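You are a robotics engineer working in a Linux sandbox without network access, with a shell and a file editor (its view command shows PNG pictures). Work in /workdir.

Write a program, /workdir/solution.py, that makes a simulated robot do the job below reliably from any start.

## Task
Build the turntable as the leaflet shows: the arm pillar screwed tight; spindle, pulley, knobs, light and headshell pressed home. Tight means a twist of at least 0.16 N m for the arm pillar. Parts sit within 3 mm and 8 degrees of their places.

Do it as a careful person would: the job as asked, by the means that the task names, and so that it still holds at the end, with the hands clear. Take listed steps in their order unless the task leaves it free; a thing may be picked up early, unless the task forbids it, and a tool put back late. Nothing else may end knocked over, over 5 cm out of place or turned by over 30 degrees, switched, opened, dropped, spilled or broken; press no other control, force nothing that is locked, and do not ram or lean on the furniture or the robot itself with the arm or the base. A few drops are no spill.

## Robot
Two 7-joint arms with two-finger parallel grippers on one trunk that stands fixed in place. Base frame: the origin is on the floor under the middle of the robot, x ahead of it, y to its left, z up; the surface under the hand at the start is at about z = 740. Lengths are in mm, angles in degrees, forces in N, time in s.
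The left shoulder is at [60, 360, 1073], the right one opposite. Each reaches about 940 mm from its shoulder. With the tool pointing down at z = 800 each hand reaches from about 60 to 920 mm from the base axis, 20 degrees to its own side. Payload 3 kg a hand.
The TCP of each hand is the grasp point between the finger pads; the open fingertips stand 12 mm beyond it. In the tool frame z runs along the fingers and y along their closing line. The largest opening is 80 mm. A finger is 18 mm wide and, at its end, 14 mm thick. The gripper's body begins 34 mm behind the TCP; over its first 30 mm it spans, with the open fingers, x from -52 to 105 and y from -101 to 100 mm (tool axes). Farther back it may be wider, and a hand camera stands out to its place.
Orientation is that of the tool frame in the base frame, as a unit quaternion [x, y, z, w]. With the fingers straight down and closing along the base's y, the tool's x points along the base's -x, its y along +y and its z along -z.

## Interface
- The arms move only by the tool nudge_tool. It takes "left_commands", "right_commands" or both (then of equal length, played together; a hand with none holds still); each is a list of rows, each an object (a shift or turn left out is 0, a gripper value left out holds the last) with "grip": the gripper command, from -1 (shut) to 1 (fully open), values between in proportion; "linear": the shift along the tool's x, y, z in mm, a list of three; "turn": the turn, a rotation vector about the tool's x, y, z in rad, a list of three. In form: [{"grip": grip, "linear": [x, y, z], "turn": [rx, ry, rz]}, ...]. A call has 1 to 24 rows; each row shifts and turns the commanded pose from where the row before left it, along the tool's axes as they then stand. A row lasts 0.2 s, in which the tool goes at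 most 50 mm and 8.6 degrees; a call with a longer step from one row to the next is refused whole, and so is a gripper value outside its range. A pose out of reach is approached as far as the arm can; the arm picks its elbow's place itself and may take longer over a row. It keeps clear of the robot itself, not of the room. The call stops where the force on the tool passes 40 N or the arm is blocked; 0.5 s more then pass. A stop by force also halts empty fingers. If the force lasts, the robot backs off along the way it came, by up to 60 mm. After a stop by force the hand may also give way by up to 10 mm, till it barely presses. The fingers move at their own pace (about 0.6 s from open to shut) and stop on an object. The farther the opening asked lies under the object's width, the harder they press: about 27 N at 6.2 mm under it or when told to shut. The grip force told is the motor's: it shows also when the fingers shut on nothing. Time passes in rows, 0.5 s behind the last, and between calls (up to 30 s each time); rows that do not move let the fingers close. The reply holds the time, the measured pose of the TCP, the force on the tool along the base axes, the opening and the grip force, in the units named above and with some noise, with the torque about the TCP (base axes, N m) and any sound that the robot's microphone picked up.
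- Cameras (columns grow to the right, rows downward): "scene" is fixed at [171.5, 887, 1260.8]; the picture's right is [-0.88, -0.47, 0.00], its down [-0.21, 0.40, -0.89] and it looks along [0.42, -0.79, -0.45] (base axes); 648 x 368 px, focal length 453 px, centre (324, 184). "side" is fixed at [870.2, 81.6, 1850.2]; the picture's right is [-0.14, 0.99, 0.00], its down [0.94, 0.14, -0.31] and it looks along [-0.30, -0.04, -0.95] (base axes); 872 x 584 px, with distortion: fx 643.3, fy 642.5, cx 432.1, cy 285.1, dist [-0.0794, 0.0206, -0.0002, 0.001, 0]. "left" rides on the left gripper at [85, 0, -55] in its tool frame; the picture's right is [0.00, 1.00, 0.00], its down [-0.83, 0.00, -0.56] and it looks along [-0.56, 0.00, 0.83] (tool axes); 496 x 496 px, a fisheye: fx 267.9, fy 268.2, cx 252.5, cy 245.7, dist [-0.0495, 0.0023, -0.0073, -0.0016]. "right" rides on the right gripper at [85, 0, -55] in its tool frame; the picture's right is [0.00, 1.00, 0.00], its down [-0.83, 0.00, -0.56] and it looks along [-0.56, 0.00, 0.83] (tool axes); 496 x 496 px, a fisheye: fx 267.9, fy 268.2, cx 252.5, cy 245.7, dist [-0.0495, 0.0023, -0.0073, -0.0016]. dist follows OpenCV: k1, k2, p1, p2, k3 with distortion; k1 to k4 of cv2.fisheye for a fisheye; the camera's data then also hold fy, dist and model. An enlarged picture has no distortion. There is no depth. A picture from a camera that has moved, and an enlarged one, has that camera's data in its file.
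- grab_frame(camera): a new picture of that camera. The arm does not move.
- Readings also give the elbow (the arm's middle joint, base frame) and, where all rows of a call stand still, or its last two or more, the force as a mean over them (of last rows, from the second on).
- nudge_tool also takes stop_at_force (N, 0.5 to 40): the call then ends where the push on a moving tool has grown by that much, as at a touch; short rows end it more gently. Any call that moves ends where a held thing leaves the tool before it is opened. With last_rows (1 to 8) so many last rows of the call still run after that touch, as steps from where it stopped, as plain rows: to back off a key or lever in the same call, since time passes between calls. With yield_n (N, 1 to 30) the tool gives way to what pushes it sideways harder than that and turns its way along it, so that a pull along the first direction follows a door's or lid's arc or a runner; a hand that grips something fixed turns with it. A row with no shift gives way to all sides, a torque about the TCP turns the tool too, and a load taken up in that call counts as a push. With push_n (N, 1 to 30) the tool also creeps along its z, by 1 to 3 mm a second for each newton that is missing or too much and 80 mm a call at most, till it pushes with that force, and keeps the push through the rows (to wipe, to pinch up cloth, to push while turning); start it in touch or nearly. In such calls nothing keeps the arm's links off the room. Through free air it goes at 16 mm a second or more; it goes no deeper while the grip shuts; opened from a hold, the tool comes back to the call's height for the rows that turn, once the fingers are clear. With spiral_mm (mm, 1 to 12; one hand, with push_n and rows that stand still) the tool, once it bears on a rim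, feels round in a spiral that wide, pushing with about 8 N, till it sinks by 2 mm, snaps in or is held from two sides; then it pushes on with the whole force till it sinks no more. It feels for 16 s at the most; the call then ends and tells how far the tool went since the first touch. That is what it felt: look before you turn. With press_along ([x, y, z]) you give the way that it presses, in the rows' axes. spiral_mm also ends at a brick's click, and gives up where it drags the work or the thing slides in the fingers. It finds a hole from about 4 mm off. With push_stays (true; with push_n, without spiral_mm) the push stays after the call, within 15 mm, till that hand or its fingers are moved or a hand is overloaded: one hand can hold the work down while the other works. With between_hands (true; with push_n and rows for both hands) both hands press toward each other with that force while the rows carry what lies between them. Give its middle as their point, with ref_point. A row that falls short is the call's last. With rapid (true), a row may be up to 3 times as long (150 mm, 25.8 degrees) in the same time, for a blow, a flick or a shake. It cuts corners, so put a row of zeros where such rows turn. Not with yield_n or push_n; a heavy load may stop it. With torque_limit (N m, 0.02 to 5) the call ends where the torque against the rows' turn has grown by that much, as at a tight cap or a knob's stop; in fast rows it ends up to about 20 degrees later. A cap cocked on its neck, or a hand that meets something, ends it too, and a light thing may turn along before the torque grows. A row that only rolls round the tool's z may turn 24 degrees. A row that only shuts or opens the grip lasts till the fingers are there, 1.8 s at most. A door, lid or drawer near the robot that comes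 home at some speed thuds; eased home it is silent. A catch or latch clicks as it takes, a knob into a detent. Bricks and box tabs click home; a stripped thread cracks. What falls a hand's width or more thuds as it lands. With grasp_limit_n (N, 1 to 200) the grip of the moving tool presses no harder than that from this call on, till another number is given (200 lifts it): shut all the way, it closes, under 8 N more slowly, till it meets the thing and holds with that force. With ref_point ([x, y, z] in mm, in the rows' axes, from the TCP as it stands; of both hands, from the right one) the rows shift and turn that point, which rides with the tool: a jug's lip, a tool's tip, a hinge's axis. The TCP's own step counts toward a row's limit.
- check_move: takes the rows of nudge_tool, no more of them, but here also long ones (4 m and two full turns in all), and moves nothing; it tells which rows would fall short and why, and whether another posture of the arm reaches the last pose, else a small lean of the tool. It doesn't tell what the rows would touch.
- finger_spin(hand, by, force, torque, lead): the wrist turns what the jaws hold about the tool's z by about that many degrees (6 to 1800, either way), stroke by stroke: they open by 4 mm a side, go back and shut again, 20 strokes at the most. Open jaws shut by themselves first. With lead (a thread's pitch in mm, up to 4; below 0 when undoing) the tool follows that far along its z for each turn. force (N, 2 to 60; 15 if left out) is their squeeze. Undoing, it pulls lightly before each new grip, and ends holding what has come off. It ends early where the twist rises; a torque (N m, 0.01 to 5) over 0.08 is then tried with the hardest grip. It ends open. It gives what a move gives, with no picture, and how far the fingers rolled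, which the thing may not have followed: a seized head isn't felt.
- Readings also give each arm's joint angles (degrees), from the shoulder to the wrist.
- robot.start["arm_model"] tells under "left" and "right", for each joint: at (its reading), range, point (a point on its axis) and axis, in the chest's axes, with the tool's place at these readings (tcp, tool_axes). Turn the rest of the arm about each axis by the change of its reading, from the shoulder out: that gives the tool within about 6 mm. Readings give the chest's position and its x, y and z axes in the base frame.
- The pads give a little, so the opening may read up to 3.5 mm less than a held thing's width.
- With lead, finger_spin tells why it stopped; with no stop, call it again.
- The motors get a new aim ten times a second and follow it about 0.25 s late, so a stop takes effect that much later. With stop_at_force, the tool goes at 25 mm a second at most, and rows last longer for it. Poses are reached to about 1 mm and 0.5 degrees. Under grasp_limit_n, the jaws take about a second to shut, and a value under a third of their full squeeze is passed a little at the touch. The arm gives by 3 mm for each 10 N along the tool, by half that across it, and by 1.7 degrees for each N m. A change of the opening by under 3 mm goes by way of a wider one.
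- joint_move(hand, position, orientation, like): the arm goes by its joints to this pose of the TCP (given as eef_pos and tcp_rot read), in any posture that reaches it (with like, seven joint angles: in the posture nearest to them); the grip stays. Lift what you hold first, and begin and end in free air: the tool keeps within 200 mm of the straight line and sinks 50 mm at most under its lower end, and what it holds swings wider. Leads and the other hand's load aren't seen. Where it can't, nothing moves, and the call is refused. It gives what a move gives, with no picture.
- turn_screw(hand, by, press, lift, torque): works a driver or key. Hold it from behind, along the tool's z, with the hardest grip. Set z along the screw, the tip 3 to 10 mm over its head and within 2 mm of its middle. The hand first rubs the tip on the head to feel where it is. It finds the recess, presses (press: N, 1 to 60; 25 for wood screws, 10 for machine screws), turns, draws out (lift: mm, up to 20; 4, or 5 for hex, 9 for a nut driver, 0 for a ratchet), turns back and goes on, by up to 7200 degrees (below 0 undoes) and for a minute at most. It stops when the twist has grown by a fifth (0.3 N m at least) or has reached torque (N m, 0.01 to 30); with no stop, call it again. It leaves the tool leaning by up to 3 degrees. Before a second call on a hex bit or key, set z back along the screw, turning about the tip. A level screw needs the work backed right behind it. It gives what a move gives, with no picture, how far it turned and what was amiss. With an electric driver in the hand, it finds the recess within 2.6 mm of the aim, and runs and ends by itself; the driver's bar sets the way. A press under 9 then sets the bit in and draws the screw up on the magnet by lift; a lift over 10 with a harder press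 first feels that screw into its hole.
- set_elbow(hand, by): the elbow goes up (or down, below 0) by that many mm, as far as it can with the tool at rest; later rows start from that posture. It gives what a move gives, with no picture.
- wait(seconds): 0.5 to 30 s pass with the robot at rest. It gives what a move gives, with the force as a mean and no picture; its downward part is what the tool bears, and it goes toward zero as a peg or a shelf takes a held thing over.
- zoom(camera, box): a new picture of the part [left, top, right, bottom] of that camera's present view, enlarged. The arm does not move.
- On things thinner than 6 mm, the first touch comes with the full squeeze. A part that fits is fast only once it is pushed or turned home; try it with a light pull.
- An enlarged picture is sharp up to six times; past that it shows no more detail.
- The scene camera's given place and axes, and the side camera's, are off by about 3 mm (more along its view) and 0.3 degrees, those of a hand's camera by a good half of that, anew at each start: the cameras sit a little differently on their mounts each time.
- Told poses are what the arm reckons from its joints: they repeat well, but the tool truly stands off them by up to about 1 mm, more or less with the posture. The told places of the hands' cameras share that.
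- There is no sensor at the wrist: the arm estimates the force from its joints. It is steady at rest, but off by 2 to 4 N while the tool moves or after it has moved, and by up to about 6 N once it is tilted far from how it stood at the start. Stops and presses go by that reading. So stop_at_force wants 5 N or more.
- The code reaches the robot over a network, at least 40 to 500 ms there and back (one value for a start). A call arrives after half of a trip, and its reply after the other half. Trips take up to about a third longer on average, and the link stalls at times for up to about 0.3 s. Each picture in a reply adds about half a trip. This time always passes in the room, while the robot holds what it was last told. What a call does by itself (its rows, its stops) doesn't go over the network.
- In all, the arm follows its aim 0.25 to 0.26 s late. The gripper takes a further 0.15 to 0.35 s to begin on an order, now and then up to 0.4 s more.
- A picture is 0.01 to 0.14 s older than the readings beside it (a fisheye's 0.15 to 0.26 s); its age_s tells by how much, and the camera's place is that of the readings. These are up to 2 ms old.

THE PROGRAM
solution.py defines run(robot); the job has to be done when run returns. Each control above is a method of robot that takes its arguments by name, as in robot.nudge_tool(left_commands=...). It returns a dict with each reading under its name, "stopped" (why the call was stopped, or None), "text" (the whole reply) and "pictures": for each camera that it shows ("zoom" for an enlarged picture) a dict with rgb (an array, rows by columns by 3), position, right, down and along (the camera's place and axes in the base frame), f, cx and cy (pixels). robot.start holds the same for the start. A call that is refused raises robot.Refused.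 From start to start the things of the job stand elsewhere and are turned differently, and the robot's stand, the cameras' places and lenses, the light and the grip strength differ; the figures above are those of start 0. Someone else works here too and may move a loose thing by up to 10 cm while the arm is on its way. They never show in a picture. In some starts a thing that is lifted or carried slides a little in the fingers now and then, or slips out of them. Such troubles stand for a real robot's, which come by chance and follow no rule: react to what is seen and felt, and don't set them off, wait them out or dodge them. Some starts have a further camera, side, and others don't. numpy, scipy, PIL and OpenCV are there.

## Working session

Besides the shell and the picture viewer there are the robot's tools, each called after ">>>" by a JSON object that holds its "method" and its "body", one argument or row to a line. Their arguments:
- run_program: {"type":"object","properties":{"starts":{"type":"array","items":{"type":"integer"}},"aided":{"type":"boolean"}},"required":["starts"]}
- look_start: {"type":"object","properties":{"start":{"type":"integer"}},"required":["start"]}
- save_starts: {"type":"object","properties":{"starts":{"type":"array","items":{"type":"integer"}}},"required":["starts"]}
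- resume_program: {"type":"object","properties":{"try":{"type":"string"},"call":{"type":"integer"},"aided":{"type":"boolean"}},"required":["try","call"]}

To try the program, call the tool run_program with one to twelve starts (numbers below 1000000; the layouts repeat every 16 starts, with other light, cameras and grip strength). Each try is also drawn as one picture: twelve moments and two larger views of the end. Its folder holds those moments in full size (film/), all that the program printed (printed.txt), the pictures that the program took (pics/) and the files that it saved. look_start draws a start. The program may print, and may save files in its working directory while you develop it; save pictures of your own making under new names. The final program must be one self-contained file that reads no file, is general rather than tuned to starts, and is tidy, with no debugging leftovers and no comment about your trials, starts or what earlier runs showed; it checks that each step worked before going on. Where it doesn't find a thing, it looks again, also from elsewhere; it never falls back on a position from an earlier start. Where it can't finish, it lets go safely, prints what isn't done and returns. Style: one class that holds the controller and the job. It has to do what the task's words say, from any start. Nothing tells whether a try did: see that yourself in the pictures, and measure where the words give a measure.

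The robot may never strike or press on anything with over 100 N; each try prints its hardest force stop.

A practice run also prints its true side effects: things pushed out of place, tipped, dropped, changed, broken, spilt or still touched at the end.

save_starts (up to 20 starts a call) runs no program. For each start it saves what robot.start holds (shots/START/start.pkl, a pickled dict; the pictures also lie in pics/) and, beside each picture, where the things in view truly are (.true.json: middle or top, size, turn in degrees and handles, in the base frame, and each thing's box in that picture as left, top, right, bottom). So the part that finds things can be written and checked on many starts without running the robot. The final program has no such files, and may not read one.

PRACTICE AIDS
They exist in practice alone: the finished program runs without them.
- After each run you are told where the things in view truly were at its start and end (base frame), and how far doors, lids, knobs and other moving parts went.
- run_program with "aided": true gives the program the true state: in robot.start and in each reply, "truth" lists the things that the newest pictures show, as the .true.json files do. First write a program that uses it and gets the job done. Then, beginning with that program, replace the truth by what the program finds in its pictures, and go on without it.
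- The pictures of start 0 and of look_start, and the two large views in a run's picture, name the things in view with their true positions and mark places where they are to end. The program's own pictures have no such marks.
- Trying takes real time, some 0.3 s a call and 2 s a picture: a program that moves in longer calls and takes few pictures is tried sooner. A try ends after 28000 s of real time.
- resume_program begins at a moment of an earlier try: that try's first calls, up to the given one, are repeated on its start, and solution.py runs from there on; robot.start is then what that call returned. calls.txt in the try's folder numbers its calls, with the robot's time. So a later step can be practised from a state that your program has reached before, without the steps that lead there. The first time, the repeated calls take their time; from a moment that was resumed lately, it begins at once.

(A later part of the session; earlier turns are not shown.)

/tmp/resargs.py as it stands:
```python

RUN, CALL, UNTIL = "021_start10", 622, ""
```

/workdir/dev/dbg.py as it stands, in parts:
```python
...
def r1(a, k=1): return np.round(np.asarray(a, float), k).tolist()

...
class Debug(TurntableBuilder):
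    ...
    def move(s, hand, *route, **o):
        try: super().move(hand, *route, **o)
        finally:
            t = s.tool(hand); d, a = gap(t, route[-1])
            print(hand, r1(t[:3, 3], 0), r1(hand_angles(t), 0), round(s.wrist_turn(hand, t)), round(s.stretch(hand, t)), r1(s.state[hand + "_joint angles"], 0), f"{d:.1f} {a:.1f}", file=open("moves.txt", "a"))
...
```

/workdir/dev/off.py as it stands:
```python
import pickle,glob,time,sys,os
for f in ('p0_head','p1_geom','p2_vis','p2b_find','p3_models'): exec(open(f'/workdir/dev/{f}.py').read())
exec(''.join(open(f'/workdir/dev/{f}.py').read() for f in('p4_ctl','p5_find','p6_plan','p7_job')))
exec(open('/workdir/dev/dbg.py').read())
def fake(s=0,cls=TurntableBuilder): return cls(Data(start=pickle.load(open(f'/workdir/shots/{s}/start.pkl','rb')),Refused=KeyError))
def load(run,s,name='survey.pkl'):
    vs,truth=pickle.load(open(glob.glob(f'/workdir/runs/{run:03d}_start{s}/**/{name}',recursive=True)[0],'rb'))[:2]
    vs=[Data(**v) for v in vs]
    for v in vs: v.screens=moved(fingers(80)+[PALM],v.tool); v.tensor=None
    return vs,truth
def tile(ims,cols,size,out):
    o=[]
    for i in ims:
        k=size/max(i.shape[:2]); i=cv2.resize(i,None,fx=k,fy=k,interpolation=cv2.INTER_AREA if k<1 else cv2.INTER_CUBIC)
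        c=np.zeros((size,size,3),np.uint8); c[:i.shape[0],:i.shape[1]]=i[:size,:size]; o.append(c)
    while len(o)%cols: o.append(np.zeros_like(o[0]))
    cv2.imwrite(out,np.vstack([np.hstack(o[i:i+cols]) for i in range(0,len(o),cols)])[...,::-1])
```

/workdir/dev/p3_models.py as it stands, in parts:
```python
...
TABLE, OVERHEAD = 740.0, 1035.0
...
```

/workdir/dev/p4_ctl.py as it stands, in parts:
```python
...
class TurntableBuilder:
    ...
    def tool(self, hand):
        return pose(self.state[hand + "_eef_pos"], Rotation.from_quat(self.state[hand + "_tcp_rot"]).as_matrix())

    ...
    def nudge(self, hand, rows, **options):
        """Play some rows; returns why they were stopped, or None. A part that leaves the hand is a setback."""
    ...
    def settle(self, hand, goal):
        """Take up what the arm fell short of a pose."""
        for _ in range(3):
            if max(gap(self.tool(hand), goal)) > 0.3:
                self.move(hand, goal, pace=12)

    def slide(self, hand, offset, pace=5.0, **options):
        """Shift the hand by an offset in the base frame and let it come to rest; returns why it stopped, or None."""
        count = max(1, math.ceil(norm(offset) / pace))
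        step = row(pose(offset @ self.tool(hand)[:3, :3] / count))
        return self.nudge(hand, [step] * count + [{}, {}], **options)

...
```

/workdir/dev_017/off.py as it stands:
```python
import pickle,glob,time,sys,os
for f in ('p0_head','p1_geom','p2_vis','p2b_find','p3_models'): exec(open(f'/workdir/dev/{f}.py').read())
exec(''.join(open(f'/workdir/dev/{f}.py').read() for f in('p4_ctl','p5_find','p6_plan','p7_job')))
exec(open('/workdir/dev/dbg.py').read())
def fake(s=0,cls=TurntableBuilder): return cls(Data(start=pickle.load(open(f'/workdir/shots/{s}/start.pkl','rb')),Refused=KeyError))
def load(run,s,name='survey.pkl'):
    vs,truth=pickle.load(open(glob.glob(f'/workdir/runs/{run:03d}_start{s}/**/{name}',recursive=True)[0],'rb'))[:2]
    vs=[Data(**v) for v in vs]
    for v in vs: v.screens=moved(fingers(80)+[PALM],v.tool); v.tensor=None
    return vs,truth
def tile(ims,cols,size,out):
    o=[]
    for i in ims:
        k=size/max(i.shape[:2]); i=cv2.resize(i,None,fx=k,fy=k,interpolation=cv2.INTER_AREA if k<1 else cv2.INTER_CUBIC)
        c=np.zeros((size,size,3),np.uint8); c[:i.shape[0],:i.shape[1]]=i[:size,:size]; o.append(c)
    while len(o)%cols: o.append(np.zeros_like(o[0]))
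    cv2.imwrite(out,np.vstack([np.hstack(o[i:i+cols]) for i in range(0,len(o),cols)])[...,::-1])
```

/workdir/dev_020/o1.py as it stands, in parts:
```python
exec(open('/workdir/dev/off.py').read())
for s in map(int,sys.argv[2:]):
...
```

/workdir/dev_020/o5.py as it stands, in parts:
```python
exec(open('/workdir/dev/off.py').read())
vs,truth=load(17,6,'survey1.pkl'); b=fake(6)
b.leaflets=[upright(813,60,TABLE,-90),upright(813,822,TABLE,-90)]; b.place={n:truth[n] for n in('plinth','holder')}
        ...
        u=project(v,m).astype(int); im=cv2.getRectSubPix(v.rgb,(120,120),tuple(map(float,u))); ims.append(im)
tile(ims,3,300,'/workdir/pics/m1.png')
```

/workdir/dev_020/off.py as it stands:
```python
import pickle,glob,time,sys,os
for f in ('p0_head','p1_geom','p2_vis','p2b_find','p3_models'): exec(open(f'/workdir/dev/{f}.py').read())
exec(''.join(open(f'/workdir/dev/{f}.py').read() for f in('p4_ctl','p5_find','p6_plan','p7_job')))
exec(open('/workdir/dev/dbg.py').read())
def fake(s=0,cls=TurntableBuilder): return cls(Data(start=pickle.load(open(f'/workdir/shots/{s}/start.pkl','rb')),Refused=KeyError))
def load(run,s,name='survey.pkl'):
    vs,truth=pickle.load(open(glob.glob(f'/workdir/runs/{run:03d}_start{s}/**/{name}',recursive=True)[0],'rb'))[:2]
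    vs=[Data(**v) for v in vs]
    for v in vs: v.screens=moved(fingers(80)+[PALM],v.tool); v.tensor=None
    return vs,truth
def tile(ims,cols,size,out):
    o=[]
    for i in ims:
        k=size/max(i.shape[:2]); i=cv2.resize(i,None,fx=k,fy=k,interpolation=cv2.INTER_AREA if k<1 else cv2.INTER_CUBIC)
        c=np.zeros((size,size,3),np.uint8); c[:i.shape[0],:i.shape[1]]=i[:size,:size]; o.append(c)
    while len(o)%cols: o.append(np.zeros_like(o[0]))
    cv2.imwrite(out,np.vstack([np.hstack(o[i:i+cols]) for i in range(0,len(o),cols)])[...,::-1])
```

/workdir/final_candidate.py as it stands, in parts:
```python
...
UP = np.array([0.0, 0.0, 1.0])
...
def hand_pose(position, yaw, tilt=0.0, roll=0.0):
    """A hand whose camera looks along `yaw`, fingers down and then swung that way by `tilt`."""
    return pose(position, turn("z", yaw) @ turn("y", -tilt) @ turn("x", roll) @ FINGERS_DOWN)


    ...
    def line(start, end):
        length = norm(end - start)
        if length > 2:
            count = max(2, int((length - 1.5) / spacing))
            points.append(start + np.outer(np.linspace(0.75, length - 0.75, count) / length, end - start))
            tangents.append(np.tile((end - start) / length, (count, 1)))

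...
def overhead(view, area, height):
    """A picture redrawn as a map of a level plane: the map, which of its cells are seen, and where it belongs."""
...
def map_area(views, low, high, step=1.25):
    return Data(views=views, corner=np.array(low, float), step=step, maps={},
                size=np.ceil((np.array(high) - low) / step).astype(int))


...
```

```bash
cd /workdir && cat > dev/t11.py <<'E'
def run(robot):
    b = Debug(robot); h = "right"
    for P, yaw in (((520, 0, 900), 86), ((700, -100, 900), -20)):
        T = hand_pose(P, yaw); b.move(h, T)
        for way in (-T[:3, 0], -UP):
            b.settle(h, T); out = []
            c = b.tool(h)[:3, 3].copy()
            for k in range(10):
                b.slide(h, way * 1.5); c += way * 1.5
                out.append(r1((b.tool(h)[:3, 3] - c) @ T[:3, :3]))
            print("steps", out); out = []
            for k in range(4):
                b.nudge(h, [{}, {}]); out.append(r1((b.tool(h)[:3, 3] - c) @ T[:3, :3]))
            print("rest", out); out = []
            for k in range(6):
                b.move(h, T, pace=12); out.append(r1((b.tool(h)[:3, 3] - T[:3, 3]) @ T[:3, :3]))
            print("settle", out)
E
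./build.sh dev/dbg.py dev/t11.py; python3 - <<'E'
exec(open('/workdir/dev/off.py').read())
ims=[]
for run,s in ((21,10),(21,8),(21,14),(21,15),(20,1),(20,13)):
    vs,t=load(run,s,'survey1.pkl'); a=map_area(vs,(100,-750),(1200,1100),3)
    tot=np.zeros((*a.size,3)); c=np.zeros((*a.size,1))+1e-6
    for v in vs:
        f=overhead(v,a,TABLE)
        if f: tot[f.cells]+=f.rgb*f.seen[...,None]; c[f.cells]+=f.seen[...,None]
    im=(255*(tot/c/255)**.7).astype(np.uint8).copy()
    for x in range(200,1200,100): cv2.line(im,(0,(x-100)//3),(12,(x-100)//3),(255,0,0),1); cv2.putText(im,str(x),(14,(x-100)//3+4),0,.35,(255,255,0),1)
    for y in range(-700,1100,100): cv2.line(im,((y+750)//3,0),((y+750)//3,12),(255,0,0),1); cv2.putText(im,str(y//100),((y+750)//3-6,24),0,.35,(255,255,0),1)
    ims.append(im)
cv2.imwrite('pics/m1.png',np.vstack([np.hstack(ims[i:i+2]) for i in(0,2,4)])[...,::-1])
E
```

```text
(no output)
```

>>> {"method": "run_program", "body": {
  "starts": [10],
  "aided": true
}}

```text
start 10: the program ran to its end; ended at 141 s after 91 calls; force stops 0; side effects: none; picture: runs/023_start10/film.png
truly, at the start (base frame, mm): turntable plinth middle [614.0, 89.0, 769.0], turned 175.0 degrees; idler wheel middle [815.0, 157.0, 747.0], turned -28.0 degrees; platter middle [499.0, 334.0, 760.0], turned 63.0 degrees; record weight middle [462.0, -176.0, 751.0], turned -88.0 degrees; arm rest middle [683.0, -106.0, 781.0], turned -93.0 degrees; tonearm middle [689.0, -166.0, 773.0], turned -93.0 degrees; counterweight middle [597.0, -267.0, 751.0], turned -102.0 degrees; spindle middle [836.0, -163.0, 776.0], turned -132.0 degrees; motor pulley middle [600.0, 495.0, 748.0], turned 168.0 degrees; arm pillar middle [536.0, -183.0, 766.0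], turned 116.0 degrees; headshell middle [666.0, -231.0, 750.0], turned -76.0 degrees; stylus light middle [684.0, -283.0, 765.0], turned -50.0 degrees; volume knob middle [687.0, 244.0, 749.0], turned 108.0 degrees; pitch knob middle [756.0, 266.0, 749.0], turned 56.0 degrees; turntable parts holder middle [681.0, -136.0, 757.0], turned -93.0 degrees; leaflet middle [959.0, 110.0, 873.0], turned -90.0 degrees
truly, at the end (base frame, mm): turntable plinth middle [614.0, 89.0, 769.0], turned 175.0 degrees; idler wheel middle [815.0, 157.0, 747.0], turned -28.0 degrees; platter middle [499.0, 334.0, 760.0], turned 63.0 degrees; record weight middle [462.0, -176.0, 751.0], turned -88.0 degrees; arm rest middle [683.0, -106.0, 781.0], turned -93.0 degrees; tonearm middle [689.0, -166.0, 773.0], turned -93.0 degrees; counterweight middle [597.0, -267.0, 751.0], turned -102.0 degrees; spindle middle [836.0, -163.0, 776.0], turned -132.0 degrees; motor pulley middle [600.0, 495.0, 748.0], turned 168.0 degrees; arm pillar middle [536.0, -183.0, 766.0], turned 116.0 degrees; headshell middle [666.0, -231.0, 750.0], turned -76.0 degrees; stylus light middle [684.0, -283.0, 765.0], turned -50.0 degrees; volume knob middle [687.0, 244.0, 749.0], turned 108.0 degrees; pitch knob middle [756.0, 266.0, 749.0], turned 56.0 degrees; turntable parts holder middle [681.0, -136.0, 757.0], turned -93.0 degrees; leaflet middle [959.0, 110.0, 873.0], turned -90.0 degrees
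steps [[0.5, 0.3, 0.3], [0.8, 0.5, 0.1], [1.0, 0.1, 0.3], [0.7, -0.0, 0.0], [1.2, 0.7, -0.1], [0.7, 0.5, 0.3], [0.8, 0.3, 0.4], [0.6, 0.2, 0.2], [0.9, 0.6, 0.1], [1.0, 0.2, 0.2]]
rest [[1.0, 0.2, 0.2], [1.0, 0.2, 0.2], [1.0, 0.2, 0.2], [1.0, 0.2, 0.2]]
settle [[-1.1, 0.4, 0.0], [0.1, -0.3, 0.3], [0.2, -0.2, 0.3], [0.7, 0.5, -0.2], [-0.2, -0.6, 0.1], [-0.9, 0.4, -0.1]]
steps [[0.1, -0.1, 1.0], [0.1, -0.0, 0.3], [0.1, -0.0, 0.8], [0.0, 0.0, 0.8], [-0.0, -0.1, 0.1], [-0.1, -0.2, 0.7], [-0.1, -0.3, 0.4], [-0.1, -0.3, 0.5], [-0.1, -0.1, 0.3], [-0.2, -0.2, 0.8]]
rest [[-0.2, -0.2, 0.7], [-0.2, -0.3, 0.7], [-0.2, -0.2, 0.7], [-0.2, -0.3, 0.7]]
settle [[0.0, 0.6, 0.1], [0.1, 0.8, 0.2], [0.3, -0.8, 0.0], [-0.6, -0.1, -0.4], [0.2, 0.6, 0.0], [-0.0, -0.5, -0.5]]
steps [[-0.1, 0.0, -0.3], [-0.2, 0.1, -0.2], [-0.0, -0.2, -0.2], [0.2, 0.2, 0.0], [0.2, 0.0, -0.2], [0.3, -0.0, -0.4], [-0.2, 0.3, -0.8], [-0.2, 0.1, -0.3], [-0.3, 0.2, -0.4], [-0.4, 0.2, -0.5]]
rest [[-0.4, 0.2, -0.5], [-0.3, 0.3, -0.5], [-0.4, 0.2, -0.5], [-0.4, 0.2, -0.5]]
settle [[0.1, 0.3, 0.5], [-0.1, 0.0, -0.3], [-0.1, 0.3, -0.1], [0.7, -1.0, -0.3], [-0.3, 0.1, 0.7], [-0.1, -0.1, -0.2]]
steps [[0.5, 0.1, 0.2], [0.6, 0.1, -0.5], [0.4, 0.1, 0.1], [0.5, 0.0, -0.4], [0.4, 0.1, 0.5], [0.5, 0.3, -0.4], [0.2, 0.2, -0.4], [0.3, 0.2, 0.2], [0.3, 0.4, -0.3], [0.3, 0.2, 0.2]]
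rest [[0.3, 0.2, 0.2], [0.3, 0.2, 0.2], [0.3, 0.2, 0.2], [0.3, 0.2, 0.2]]
settle [[0.6, -0.5, 0.3], [-0.7, 0.5, -0.2], [0.3, -0.3, -0.4], [0.7, -0.2, 0.6], [-0.8, -0.0, -0.5], [0.2, 0.2, 0.7]]
```

View /workdir/pics/m1.png

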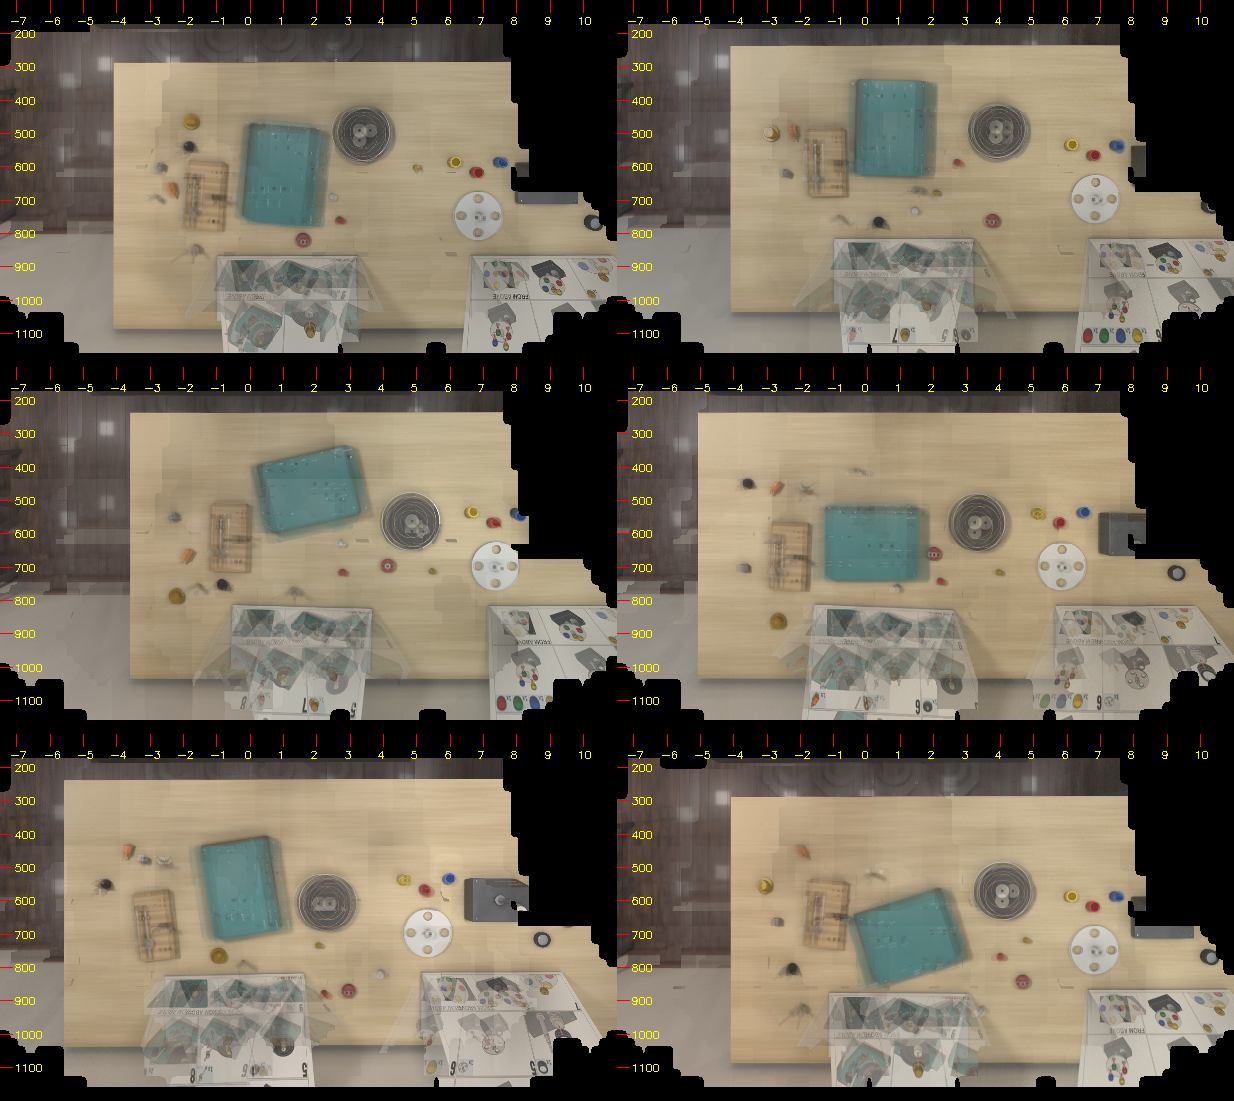

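```bash
cd /workdir && ls && wc -l dev/*.py && cat build.sh res.sh
```

```text
build.sh
dev
dev_017
dev_020
final_candidate.py
fm.py
lg.py
pics
res.sh
runs
shots
solution.py
start0
truth16.pkl
    57 dev/base.py
   104 dev/dbg.py
    48 dev/drop.py
     5 dev/ed.py
    36 dev/geo.py
    66 dev/lib.py
    13 dev/mont.py
     4 dev/o1.py
     6 dev/o2.py
    27 dev/o3.py
    15 dev/o4.py
     9 dev/o5.py
    29 dev/o6.py
    12 dev/o7.py
    16 dev/o8.py
    23 dev/o9.py
    17 dev/off.py
    15 dev/p0_head.py
   214 dev/p1_geom.py
   140 dev/p2_vis.py
    84 dev/p2b_find.py
   243 dev/p3_models.py
   214 dev/p4_ctl.py
   253 dev/p5_find.py
   193 dev/p5_old.py
   196 dev/p6_plan.py
   228 dev/p7_job.py
     4 dev/p8_run.py
    24 dev/plinth_ba.py
    17 dev/prof.py
    24 dev/prof2.py
    17 dev/res.py
    14 dev/sv.py
    16 dev/sv1.py
    29 dev/sv2.py
    16 dev/t1.py
    13 dev/t10.py
    17 dev/t11.py
    29 dev/t2.py
    29 dev/t3.py
    36 dev/t4.py
    52 dev/t5.py
    10 dev/t6.py
    66 dev/t7.py
    17 dev/t8.py
    16 dev/t9.py
  2713 total
#!/bin/bash
cd /workdir; cat dev/p0_head.py dev/p1_geom.py dev/p2_vis.py dev/p2b_find.py dev/p3_models.py dev/p4_ctl.py dev/p5_find.py dev/p6_plan.py dev/p7_job.py "$@" > solution.py; python3 -c "
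import solution"
#!/bin/bash
# res.sh RUN CALL [UNTIL] [extra]
cd /workdir; printf '\nRUN, CALL, UNTIL = "%s", %s, "%s"\n' "$1" "$2" "$3" > /tmp/resargs.py; ./build.sh dev/dbg.py /tmp/resargs.py dev/res.py $4
```

```bash
cd /workdir && cat dev/p0_head.py dev/p1_geom.py dev/p3_models.py
```

```text
import contextlib
import functools
import itertools
import math
import re
from operator import itemgetter
from types import SimpleNamespace as Data

import cv2
import numpy as np
from numpy.linalg import inv, norm
from scipy.ndimage import minimum_filter1d
from scipy.spatial import KDTree
from scipy.spatial.transform import Rotation


# ---------------------------------------------------------------- poses and solids

FINGERS_DOWN = np.diag([-1.0, 1.0, -1.0])
UP = np.array([0.0, 0.0, 1.0])
RAY_STEPS = np.r_[0.3:4:0.4, 4:30:1.2, 30:360:2.5]


def pose(position=(0, 0, 0), rotation=None):
    """A 4 x 4 pose from a position and a rotation matrix."""
    result = np.eye(4)
    result[:3, 3] = position
    if rotation is not None:
        result[:3, :3] = rotation
    return result


def turn(axes, degrees):
    """The rotation matrix of a turn about x, y or z, or of several in a row."""
    return Rotation.from_euler(axes, degrees, degrees=True).as_matrix()


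def upright(x, y, z, yaw=0.0):
    return pose((x, y, z), turn("z", yaw))


def hand_pose(position, yaw, tilt=0.0, roll=0.0):
    """A hand whose camera looks along `yaw`, fingers down and then swung that way by `tilt`."""
    return pose(position, turn("z", yaw) @ turn("y", -tilt) @ turn("x", roll) @ FINGERS_DOWN)


def hand_angles(tool):
    """The yaw, tilt and roll of hand_pose."""
    return Rotation.from_matrix(tool[:3, :3] @ FINGERS_DOWN).as_euler("ZYX", degrees=True) * (1, -1, 1)


def shifted(where, offset):
    """The pose moved by an offset in the base frame."""
    return pose(where[:3, 3] + offset, where[:3, :3])


def swung(where, pivot, rotation):
    """The pose turned about a point."""
    return pose(pivot, rotation) @ shifted(where, -pivot)


def spun(where, degrees):
    """The pose turned about the vertical through its own origin."""
    return swung(where, where[:3, 3], turn("z", degrees))


def gap(first, second):
    """The distance and the angle between two poses."""
    step = inv(first) @ second
    return norm(step[:3, 3]), math.degrees(Rotation.from_matrix(step[:3, :3]).magnitude())


def row(step):
    """A row of nudge_tool from a step in the tool's own axes."""
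    return {"linear": step[:3, 3].tolist(), "turn": Rotation.from_matrix(step[:3, :3]).as_rotvec().tolist()}


def apply(where, points):
    return np.asarray(points, float) @ where[:3, :3].T + where[:3, 3]


def yaw_of(where):
    return math.degrees(math.atan2(where[1, 0], where[0, 0]))


def lean_of(where):
    """The angle between a pose's z axis and the vertical."""
    return math.degrees(math.acos(np.clip(where[2, 2], -1, 1)))


def wrap(degrees):
    return (degrees + 180.0) % 360.0 - 180.0


def unit(vectors):
    return vectors / np.maximum(norm(vectors, axis=-1, keepdims=True), 1e-9)


def lathe(profile, at=(0, 0, 0), axis="z"):
    """A round solid from (radius, height) pairs; its axis runs along z or y through a point."""
    radius, height = np.array(profile, float).T
    frame = pose(at, turn("x", -90) if axis == "y" else None)
    return Data(kind="lathe", frame=frame, radius=radius, height=height + 1e-6 * np.arange(len(height)))


def ring(radius, at, axis="z"):
    """A circle drawn on a face, such as the mouth of a hole."""
    return lathe([(radius, 0)], at, axis)


def box(xs, ys, zs, rounding=0.0, axis="z"):
    """A block from its three spans; its four edges along z or y may be rounded."""
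    low, high = np.array([xs, ys, zs], float).T
    frame = pose((low + high) / 2, turn("x", -90) if axis == "y" else None)
    return Data(kind="box", frame=frame, half=np.abs((high - low) / 2 @ frame[:3, :3]), rounding=rounding)


def inside(solid, points, margin):
    """Which points lie deeper than the margin within a solid."""
    local = (points - solid.frame[:3, 3]) @ solid.frame[:3, :3]
    if solid.kind == "box":
        within = (np.abs(local) < solid.half - margin).all(-1)
        if solid.rounding:
            beyond = np.maximum(np.abs(local[..., :2]) - solid.half[:2] + solid.rounding, 0)
            within &= norm(beyond, axis=-1) < solid.rounding - margin
        return within
    radius = np.minimum(*(np.interp(local[..., 2] + step, solid.height, solid.radius, 0, 0)
                          for step in (-margin, margin)))
    return np.hypot(local[..., 0], local[..., 1]) < radius - margin


def solid_edges(solid, eye, spacing):
    """Points and tangents along the creases of a solid and its outline as seen from the eye."""
    points, tangents = [np.zeros((0, 3))], [np.zeros((0, 3))]
    eye = apply(inv(solid.frame), eye)

    def line(start, end):
        length = norm(end - start)
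        if length > 2:
            count = max(2, int((length - 1.5) / spacing))
            points.append(start + np.outer(np.linspace(0.75, length - 0.75, count) / length, end - start))
            tangents.append(np.tile((end - start) / length, (count, 1)))

    def arc(middle, radius, first, span):
        count = math.ceil(span * max(radius / spacing, 2))
        angle = first + span * (np.arange(count) + 0.5) / count
        points.append(middle + radius * np.c_[np.cos(angle), np.sin(angle), 0 * angle])
        tangents.append(np.c_[-np.sin(angle), np.cos(angle), 0 * angle])

    def grazing(middle, reach):
        x, y = (eye - middle)[:2]
        if abs(reach) >= math.hypot(x, y):
            return []
        angles = math.atan2(y, x) + np.array([-1, 1]) * math.acos(reach / math.hypot(x, y))
        return np.c_[np.cos(angles), np.sin(angles), (0, 0)]

    if solid.kind == "box":
        radius, up = solid.rounding, solid.half * (0, 0, 1)
        signs = np.array([(1, 1, 0), (-1, 1, 0), (-1, -1, 0), (1, -1, 0), (1, 1, 0)])
        corners = signs * (solid.half - radius)
        for index, (corner, following) in enumerate(zip(corners, corners[1:])):
            for end in (up, -up):
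                out = end + radius * (signs[index] + signs[index + 1]) / 2
                line(corner + out, following + out)
                if radius:
                    arc(corner + end, radius, index * np.pi / 2, np.pi / 2)
            for out in grazing(corner, radius) if radius else signs[[index]]:
                if (out * signs[index] >= 0).all():
                    line(corner + radius * out - up, corner + radius * out + up)
    else:
        for radius, height in zip(solid.radius, solid.height):
            arc((0, 0, height), radius, 0, 2 * np.pi)
        for r0, r1, z0, z1 in zip(solid.radius, solid.radius[1:], solid.height, solid.height[1:]):
            if z1 - z0 > 2:
                for out in grazing(0, r0 + (r1 - r0) * (eye[2] - z0) / (z1 - z0)):
                    line(r0 * out + (0, 0, z0), r1 * out + (0, 0, z1))
    return apply(solid.frame, np.vstack(points)), np.vstack(tangents) @ solid.frame[:3, :3].T


def moved(shape, where):
    """A list of solids carried to a pose."""
    return [Data(**{**vars(solid), "frame": where @ solid.frame}) for solid in shape]


def hidden(points, eye, shape):
    """Which points have a solid between them and the eye."""
    result = np.zeros(len(points), bool)
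    ways, lengths = unit(eye - points), norm(eye - points, axis=1)
    for solid in shape:
        if solid.kind == "box":
            middle, radius = solid.frame[:3, 3], norm(solid.half)
        elif len(solid.radius) > 1:
            middle = apply(solid.frame, (0, 0, (solid.height[0] + solid.height[-1]) / 2))
            radius = math.hypot(solid.radius.max(), np.ptp(solid.height) / 2)
        else:
            continue
        nearest = ((middle - points) * ways).sum(1)
        near = np.flatnonzero(~result & (norm(points + ways * nearest[:, None] - middle, axis=1) < radius))
        first = np.maximum(nearest[near] - radius, 0)
        steps = np.minimum(first[:, None] + RAY_STEPS[RAY_STEPS < 2 * radius], lengths[near, None])
        result[near] = inside(solid, points[near, None] + ways[near, None] * steps[..., None], 0.08).any(1)
    return result


def clearance(blocks, points):
    """The least distance from a cloud of points to some blocks."""
    gaps = [norm(np.maximum(np.abs((points - b.frame[:3, 3]) @ b.frame[:3, :3]) - b.half, 0), axis=1) for b in blocks]
    return np.min(gaps, initial=999.0)


def skin(shape, spacing):
    """A cloud of points over the surfaces of a shape."""
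    clouds = []
    for solid in shape:
        if solid.kind == "box":
            grid = np.meshgrid(*(np.linspace(-h, h, 2 + int(2 * h / spacing)) for h in solid.half))
            local = np.stack(grid, -1).reshape(-1, 3)
            local = local[(np.abs(local) > solid.half - 1e-6).any(1)]
        elif len(solid.radius) > 1:
            corners = np.c_[np.r_[0, solid.radius, 0], np.r_[solid.height[0], solid.height, solid.height[-1]]]
            profile = np.vstack([np.linspace(a, b, 2 + int(norm(b - a) / spacing))[1:]
                                 for a, b in zip(corners, corners[1:])])
            local = np.array([(r * math.cos(a), r * math.sin(a), z) for r, z in profile
                              for a in np.linspace(0, 2 * np.pi, 8 + int(6 * r / spacing), endpoint=False)])
        else:
            continue
        clouds.append(apply(solid.frame, local))
    return np.vstack(clouds)



# ---------------------------------------------------------------- the kit (mm)

def peg(radius, height, at):
    return lathe([(radius, 0), (radius, height - 1), (radius - 1, height)], (*at, 0))


PLINTH_HEIGHT, HOLDER_HEIGHT = 44.1, 20.0
PLINTH = [box((-140, 140), (-105, 105), (-PLINTH_HEIGHT, 0), 10),
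          ring(5.28, (-40, 8, 0)), ring(3.28, (20, -89, 0)), box((94.7, 105.3), (-19.3, -14.7), (0, 0)),
          peg(2, 12, (-83.2, 33.2)), peg(3, 14.7, (-69, 58.3)), peg(3, 12.7, (-120, -79)),
          peg(3, 12.7, (62, -81)), peg(4, 11.8, (100, 58)),
          *(ring(2.6, (x, y, 1.2)) for x, y in ((-128, 93), (128, 93), (128, -93), (-85, -96)))]
HOLDER = [box((-55, 55), (-100, 100), (-HOLDER_HEIGHT, 0), 4), ring(3.7, (-30, -70, 0)), ring(5.75, (-30, 70, 0))]
LEAFLET_SLOPE = pose((0, 0, 5), turn("x", 60))
LEAFLET = moved([box((-212, 212), (0, 301), (0, 0))], LEAFLET_SLOPE)
LEAFLET_BOARD = moved([box((-212, 212), (0, 301), (-5, -1))], LEAFLET_SLOPE)
KNOB = [lathe([(9.37, 0), (9.43, 12.9), (9.37, 16.5), (7.89, 18)]), ring(3.3, (0, 0, 0))]


def part(shape, seat, entry, grasp, width, fit="loose", way=(0, 0, -1), turns=None, spins=(90,), rises=(0, 3), span=0):
    """One part of the kit.

    seat: its place on the plinth. entry, way: how far and in which direction it slides to get there.
    grasp, width: where the pads hold it and how far apart. fit: loose, press or screw.
    turns: the turns about its upright axis that look alike; None for a round part.
    spins, rises: from which sides and how much higher it can be held. span: its width above the grasp, if greater.
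    """
    cloud, way = skin(shape, 3.0), np.array(way, float)
    lead = cloud[cloud @ way > (cloud @ way).max() - 0.1]
    return Data(shape=shape, seat=pose(seat), entry=entry, way=way, grasp=np.array(grasp, float), width=width,
                fit=fit, turns=turns, spins=spins, rises=rises, opening=max(width, span) + 10, cloud=cloud,
                mouth=seat + (lead.min(0) + lead.max(0)) / 2 - entry * way, spacing=len(cloud) ** 0.5 / 25,
                sideways=not way[2])


PARTS = {
    "motor pulley": part([lathe([(8.03, 0), (8.03, 11.6), (8.03, 13.8), (7.05, 14.8)]), ring(2.3, (0, 0, 0))],
                         (-83.2, 33.2, 0), 12, (0, 0, 13.5), 16, "press"),
    "idler wheel": part([lathe([(8.38, 0), (8.38, 3.8), (19.65, 3.8), (19.65, 10.6), (18.68, 11.67), (8.38, 11.67),
                                (8.38, 15)]), ring(3.25, (0, 0, 15.25))], (-69, 58.3, 0), 14.7, (0, 0, 13.5), 39),
    "spindle": part([lathe([(4, 0), (5, 1), (5, 16), (11, 16), (11, 27.8), (3.6, 27.8), (3.6, 70.5), (2.05, 72)])],
                    (-40, 8, -16), 16, (0, 0, 43), 7.5, "press", rises=(0, 8, 16)),
    "stylus light": part([lathe([(2.2, 0), (3, 0.8), (3, 11), (7, 11), (7, 41.3), (7, 47.4), (7, 49.8), (5.8, 51)])],
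                         (20, -89, -11), 11, (0, 0, 34), 14, "press", rises=(0, 10)),
    "pitch knob": part(KNOB, (62, -81, 0), 12.7, (0, 0, 14.5), 18.7, "press"),
    "volume knob": part(KNOB, (-120, -79, 0), 12.7, (0, 0, 14.5), 18.7, "press"),
    "arm pillar": part([lathe([(14.7, 0), (14.83, 15.5), (9, 15.7), (9, 33.7), (4, 34), (4, 50.5), (2.5, 52)]),
                        ring(4.2, (0, 0, 0))], (100, 58, 0), 11.8, (0, 0, 20), 29.7, "screw"),
    "arm rest": part([box((-5, 5), (-2, 2), (0, 12)), box((-9, 9), (-7, 7), (12, 26), 1.2),
                      box((-3.9, 3.9), (-3.9, 3.9), (26, 52.2)), box((-8.4, 8.4), (-4.8, 4.8), (52.2, 56.2)),
                      box((-8.4, -4.5), (-4.8, 4.8), (56.2, 65.3)), box((4.5, 8.4), (-4.8, 4.8), (56.2, 65.3))],
                     (100, -17, -12), 12, (0, 0, 41), 8, turns=(0, 180), spins=(90, 0), span=17),
    "platter": part([lathe([(82.5, 0), (82.5, 22.4), (79.9, 22.4), (79.9, 24.2), (18.5, 24.2), (18.5, 40)]),
                     ring(71.3, (0, 0, 24.2)), ring(45.6, (0, 0, 24.2)), ring(4.3, (0, 0, 40))],
                    (-40, 8, 3), 53, (0, 0, 37.5), 37),
    "record weight": part([lathe([(22.8, 0), (22.64, 6), (15.75, 6), (15.75, 20), (13.8, 22)]), ring(4, (0, 0, 0))],
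                          (-40, 8, 43), 13, (0, 0, 19.5), 31.4),
    "tonearm": part([lathe([(12, 0), (12, 18.7), (12, 23), (9, 26)]),
                     lathe([(6.4, -105), (6.4, -94.2), (6.4, -91), (4, -91), (4, 43), (3, 44)], (0, 0, 14), "y")],
                    (100, 58, 34), 18, (0, 0, 15), 24, turns=(0,), spins=(90, -90)),
    "headshell": part([box((-7.6, 7.6), (-20, 8.8), (0, 5.9), 1), box((-8.1, 8.1), (-19.1, 8), (5.9, 15.1)),
                       box((-8.9, 8.9), (-23.3, 9.8), (15.1, 18.8), 1),
                       lathe([(6, 7), (6, 14.5), (3, 14.5), (3, 22.8), (2.2, 23.6)], (0, 0, 14.9), "y"),
                       ring(2.1, (-5.6, -5.8, 19)), ring(2.1, (5.6, -5.8, 19))],
                      (100, -61.5, 33.1), 9, (0, -5, 15.5), 18, "press", (0, 1, 0), (0,), (90, -90)),
    "counterweight": part([box((-11, 11), (-8.8, 8.8), (0, 22), 3, "y"),
                           ring(4.3, (0, -8.8, 11), "y"), ring(4.3, (0, 8.8, 11), "y")],
                          (100, 86, 37), 25, (0, 0, 14), 22, "loose", (0, -1, 0), (0, 180)),
}
SHAPES = {"plinth": PLINTH, "holder": HOLDER, "leaflet": LEAFLET, **{n: p.shape for n, p in PARTS.items()}}
CLOUDS = {"plinth": skin(PLINTH, 6), "holder": skin(HOLDER, 6), "leaflet": skin(LEAFLET, 8),
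          **{n: p.cloud for n, p in PARTS.items()}}
LEAFLET_STAND = np.vstack([CLOUDS["leaflet"], [(x, y, z) for x in (-212, 212) for y in range(0, 200, 8)
                                               for z in range(0, min(5 + 7 * y // 4, 266), 8)]])
WALL = np.array(list(itertools.product([0], range(-700, 900, 12), range(740, 1200, 12))))
IN_HOLDER = {"arm rest": pose((-30, 0, -12)), "tonearm": pose((30, 39.5, 0))}
SLENDER = ("spindle", "stylus light", "arm rest")
HOLLOW = ("motor pulley", "pitch knob", "volume knob")
LEVEL_FACES = {"plinth": 0.0, "holder": 0.0, "platter": 24.2}

# Typical log brightness, redness and blueness.
GOLD, STEEL, BLACK, WHITE = (4.2, 0.29, -0.79), (4.55, 0.11, -0.2), (3.7, 0.06, -0.08), (4.9, 0.07, -0.1)
COLOURS = {"plinth": (4.4, -0.47, -0.03), "holder": (4.55, 0.2, -0.33), "leaflet": (4.65, 0.04, -0.09),
           "motor pulley": GOLD, "idler wheel": (4.25, 0.62, -0.2), "spindle": STEEL, "stylus light": STEEL,
           "pitch knob": (4.2, 0.9, -0.2), "volume knob": WHITE, "arm pillar": BLACK, "arm rest": BLACK,
           "platter": (4.18, 0.06, -0.06), "record weight": GOLD, "tonearm": STEEL, "headshell": (4.55, 0.53, -0.56),
           "counterweight": (4.4, 0.05, -0.08)}
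COLOUR_SPREAD, HAND_SHADOW = (0.5, 0.2, 0.3), (0.4, 0, 0)
ARM_REST_EDGES = 0.7  # The other edges of the arm rest are black on black.
CERTAIN, LIKELY = 0.4, 0.27


def bounds(name, where):
    """The middle of a thing at a pose and the radius of a ball round it."""
    low, high = CLOUDS[name].min(0), CLOUDS[name].max(0)
    return apply(where, (low + high) / 2), norm(high - low) / 2


def toppled(where):
    return lean_of(where) > 35


def lying(where):
    """Whether a part at a pose is neither upright nor upside down."""
    return toppled(where) and lean_of(where) < 160


def look_alikes(name, where):
    """The poses of a part that look the same as one, as far as a hand can make use of them."""
    if lying(where):
        return [where]
    return where @ np.array([upright(0, 0, 0, angle) for angle in PARTS[name].turns or range(0, 360, 8)])


def laid(name, rotation):
    """The pose at which a part so turned has its middle over the origin and its lowest point at its height."""
    x, y, _ = rotation @ bounds(name, np.eye(4))[0]
    return pose((-x, -y, -(CLOUDS[name] @ rotation[2]).min()), rotation)


@functools.cache
def resting_poses(name):
    """The poses in which a part stays put on a level face, the upright one first."""
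    part, rotations = PARTS[name], [np.eye(3)]
    grid = np.random.default_rng(0).uniform(part.cloud.min(0), part.cloud.max(0), (40000, 3))
    centre = grid[np.any([inside(solid, grid, 0) for solid in part.shape], axis=0)].mean(0)
    for axis in "xy" if part.turns else "y":
        turned = [turn(axis, angle) for angle in range(360)]
        heights = np.array([((centre - part.cloud) @ rotation[2]).max() for rotation in turned])
        steady = (heights == minimum_filter1d(heights, 25, mode="wrap")) & (heights < 2.4 * heights.min())
        rotations += [turned[angle] for angle in np.flatnonzero(steady) if (part.turns or angle <= 180)
                      and all(turned[angle][2] @ other[2] < 0.998 for other in rotations)]
    return [laid(name, rotation) for rotation in rotations]


# ---------------------------------------------------------------- the hands (mm, tool frame)

TABLE, OVERHEAD = 740.0, 1035.0
SLIDING = (0.2, 0.2, 3.0, 0.3, 3.0, 0.3)
STIFFNESS, TWIST = 2.5, 0.26
SIDES, OTHER = {"left": 1, "right": -1}, {"left": "right", "right": "left"}
TABLE_AREA = np.array([(200, -640), (1130, 760)])
SURVEY = {"left": np.array([(380, 400), (380, 130), (630, 130), (880, 130), (880, 400), (880, 700), (630, 400)]),
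          "right": np.array([(380, -360), (380, -130), (630, -130), (880, -130), (880, -360), (630, -360)])}
CAMERA_AT = np.array([85.0, 0.0, -55.0])
CAMERA_ALONG = unit(np.array([-85.0, 0.0, 125.0]))
CAMERA_AXES = np.array([(0, 1, 0), np.cross(CAMERA_ALONG, (0, 1, 0)), CAMERA_ALONG])
PALM = box((-24, 32), (-101, 101), (-110, -34))
HOUSING = [PALM, box((-53, -24), (-16, 16), (-110, -44)), box((32, 106), (-17, 17), (-110, -49)),
           box((-62, 62), (-62, 62), (-290, -110))]
HOUSING_CORNERS = skin(HOUSING, 999)
FINGERTIPS = np.array([(x, y, 12) for x in (-9, 9) for y in (-25, 25)])


def fingers(opening):
    """The blocks that make up both fingers at an opening."""
    return [box(xs, sorted(side * (opening / 2 + np.array(ys))), zs) for side in (-1, 1) for xs, ys, zs in (
        ((-9, 9), (0, 14.5), (-6, 12)), ((-10, 10), (8, 21), (-17, -6)), ((-11, 11), (0, 27), (-34, -26)),
        ((-11, 11), (14, 27), (-26, -17)))]


def pad_edges(opening):
    """The sharp edges of both pads as the hand's own camera sees them."""
    lines = []
    for side in (-1, 1):
        inner, joint, outer = side * (opening / 2 + np.array([0.5, 8.24, 9.34]))
        across = sorted((inner, outer))
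        lines += [box((8.72, 8.72), (outer, outer), (-6, 7.5)), box((-8.72, 8.72), (joint, joint), (-6, -6)),
                  box((-8.72, -8.72), across, (-6, -6)), box((8.72, 8.72), across, (8.89, 8.89))]
    return lines


def hand_clearance(tool, opening, cloud):
    """The least distances from a cloud of points to the housing and to the fingers of a hand."""
    local = apply(inv(tool), cloud)
    local = local[(np.abs(local[:, :2]) < 130).all(1) & (local[:, 2] < 30)]
    by_fingers = (np.abs(local[:, :2]) < (30, 90)).all(1) & (local[:, 2] < 10.5)
    return clearance(HOUSING, local), clearance(fingers(opening), local[by_fingers])


def letting_go(name, grasp):
    """The opening at which a hand comes clear of a part."""
    return max(PARTS[name].opening, grasp.width + 10)


@functools.cache
def grasps(name, steepest):
    """The ways to hold an upright part, the plainest first.

    hold is the hand's pose in the part's frame. A squat round part may also be taken with the hand to one side
    of it (take) and opened wider, so that the closing fingers draw it away from what stands beside it.
    """
    part, found = PARTS[name], []
    room = 0 if part.turns or name in SLENDER else min(18, 40 - part.opening / 2)
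    manners = {(0, 14, 0), (0, 0, 2)} | {(aside, 2 * room, 2 + 0.7 * room) for aside in (room, -room)}
    for tilt, spin, rise, short in itertools.product(range(-steepest, steepest + 1, 5), part.spins, part.rises, (0, 5)):
        dip = (12 - short) * math.cos(math.radians(tilt)) + 9 * math.sin(math.radians(abs(tilt))) - 12
        hold = hand_pose(part.grasp + UP * (rise + max(dip, 0)), spin, tilt) @ pose((0, 0, -short))
        if (abs(tilt) >= 30 or not short) and clearance(HOUSING, apply(inv(hold), part.cloud)) > 1.5:
            found += [Data(hold=hold, take=hold @ pose((0, aside, 0)), width=part.width, opening=part.opening + wider,
                           firm=True, cost=(tilt / 10) ** 2 + abs(tilt) / 5 + rise / 3 + short + cost)
                      for aside, wider, cost in sorted(manners)]
    return sorted(found, key=lambda grasp: grasp.cost)


def level_axes(where):
    """The directions of a pose's axes, either way, that lie about level."""
    return [sign * where[:3, axis] for axis in range(3) for sign in (1, -1) if abs(where[2, axis]) < 0.3]


def low_grasps(name, where, firm):
    """The ways to hold a part as it lies, with the fingertips clear of the ground, the firmest first.

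    Firm ones have the pads square on the part; the others, from any side, only serve to shift it.
    """
    step = max(3.0, bounds(name, where)[1] / 14)
    points, found = apply(where, skin(PARTS[name].shape, step / 3)), []
    middle, floor = points.mean(0), points[:, 2].min()
    lifts = np.arange(0, 0.55 * np.ptp(points[:, 2]), 1.5 * step)
    headings = [math.degrees(math.atan2(-x, y)) for x, y, _ in level_axes(where)]
    for heading in headings if firm else sum(headings[:1]) + np.arange(0, 360, 10):
        ahead = turn("z", heading)[:, 0]
        span = (points - middle) @ ahead
        for tilt, along, lift in itertools.product(range(-55, 31, 5 if firm else 11),
                                                   np.arange(span.min(), span.max(), step * (1 if firm else 2)), lifts):
            tool = hand_pose(middle + along * ahead, heading, tilt)
            tool[2, 3] += floor + 1.5 + lift - apply(tool, FINGERTIPS)[:, 2].min()
            local = apply(inv(tool), points)
            off_pad = np.maximum(np.abs(local[:, 0]), np.abs(local[:, 2] - 3))
            between, beside = local[off_pad < 7.5], local[off_pad < 10.5, 1]
            if not len(between) or not np.ptp(beside) - (0.4 if firm else 4) < np.ptp(between[:, 1]) < 66:
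                continue
            low, high = between[:, 1].min(), between[:, 1].max()
            touch = min(norm(np.ptp(between[np.abs(between[:, 1] - y) < 0.25], axis=0)) for y in (low, high))
            tool, local = tool @ pose((0, (low + high) / 2, 0)), local - (0, (low + high) / 2, 0)
            if ((touch > 3.5 or not firm) and clearance(HOUSING, local[::5]) > 2
                    and clearance(fingers(high - low)[1::4], local) > 1):
                hold = inv(where) @ tool
                found.append(Data(hold=hold, take=hold, width=high - low, opening=high - low + 14, firm=firm,
                                  cost=40 / np.clip(touch, 3, 12) + abs(along) / 10 + abs(tilt) / 20))
    return sorted(found, key=lambda grasp: grasp.cost)
```

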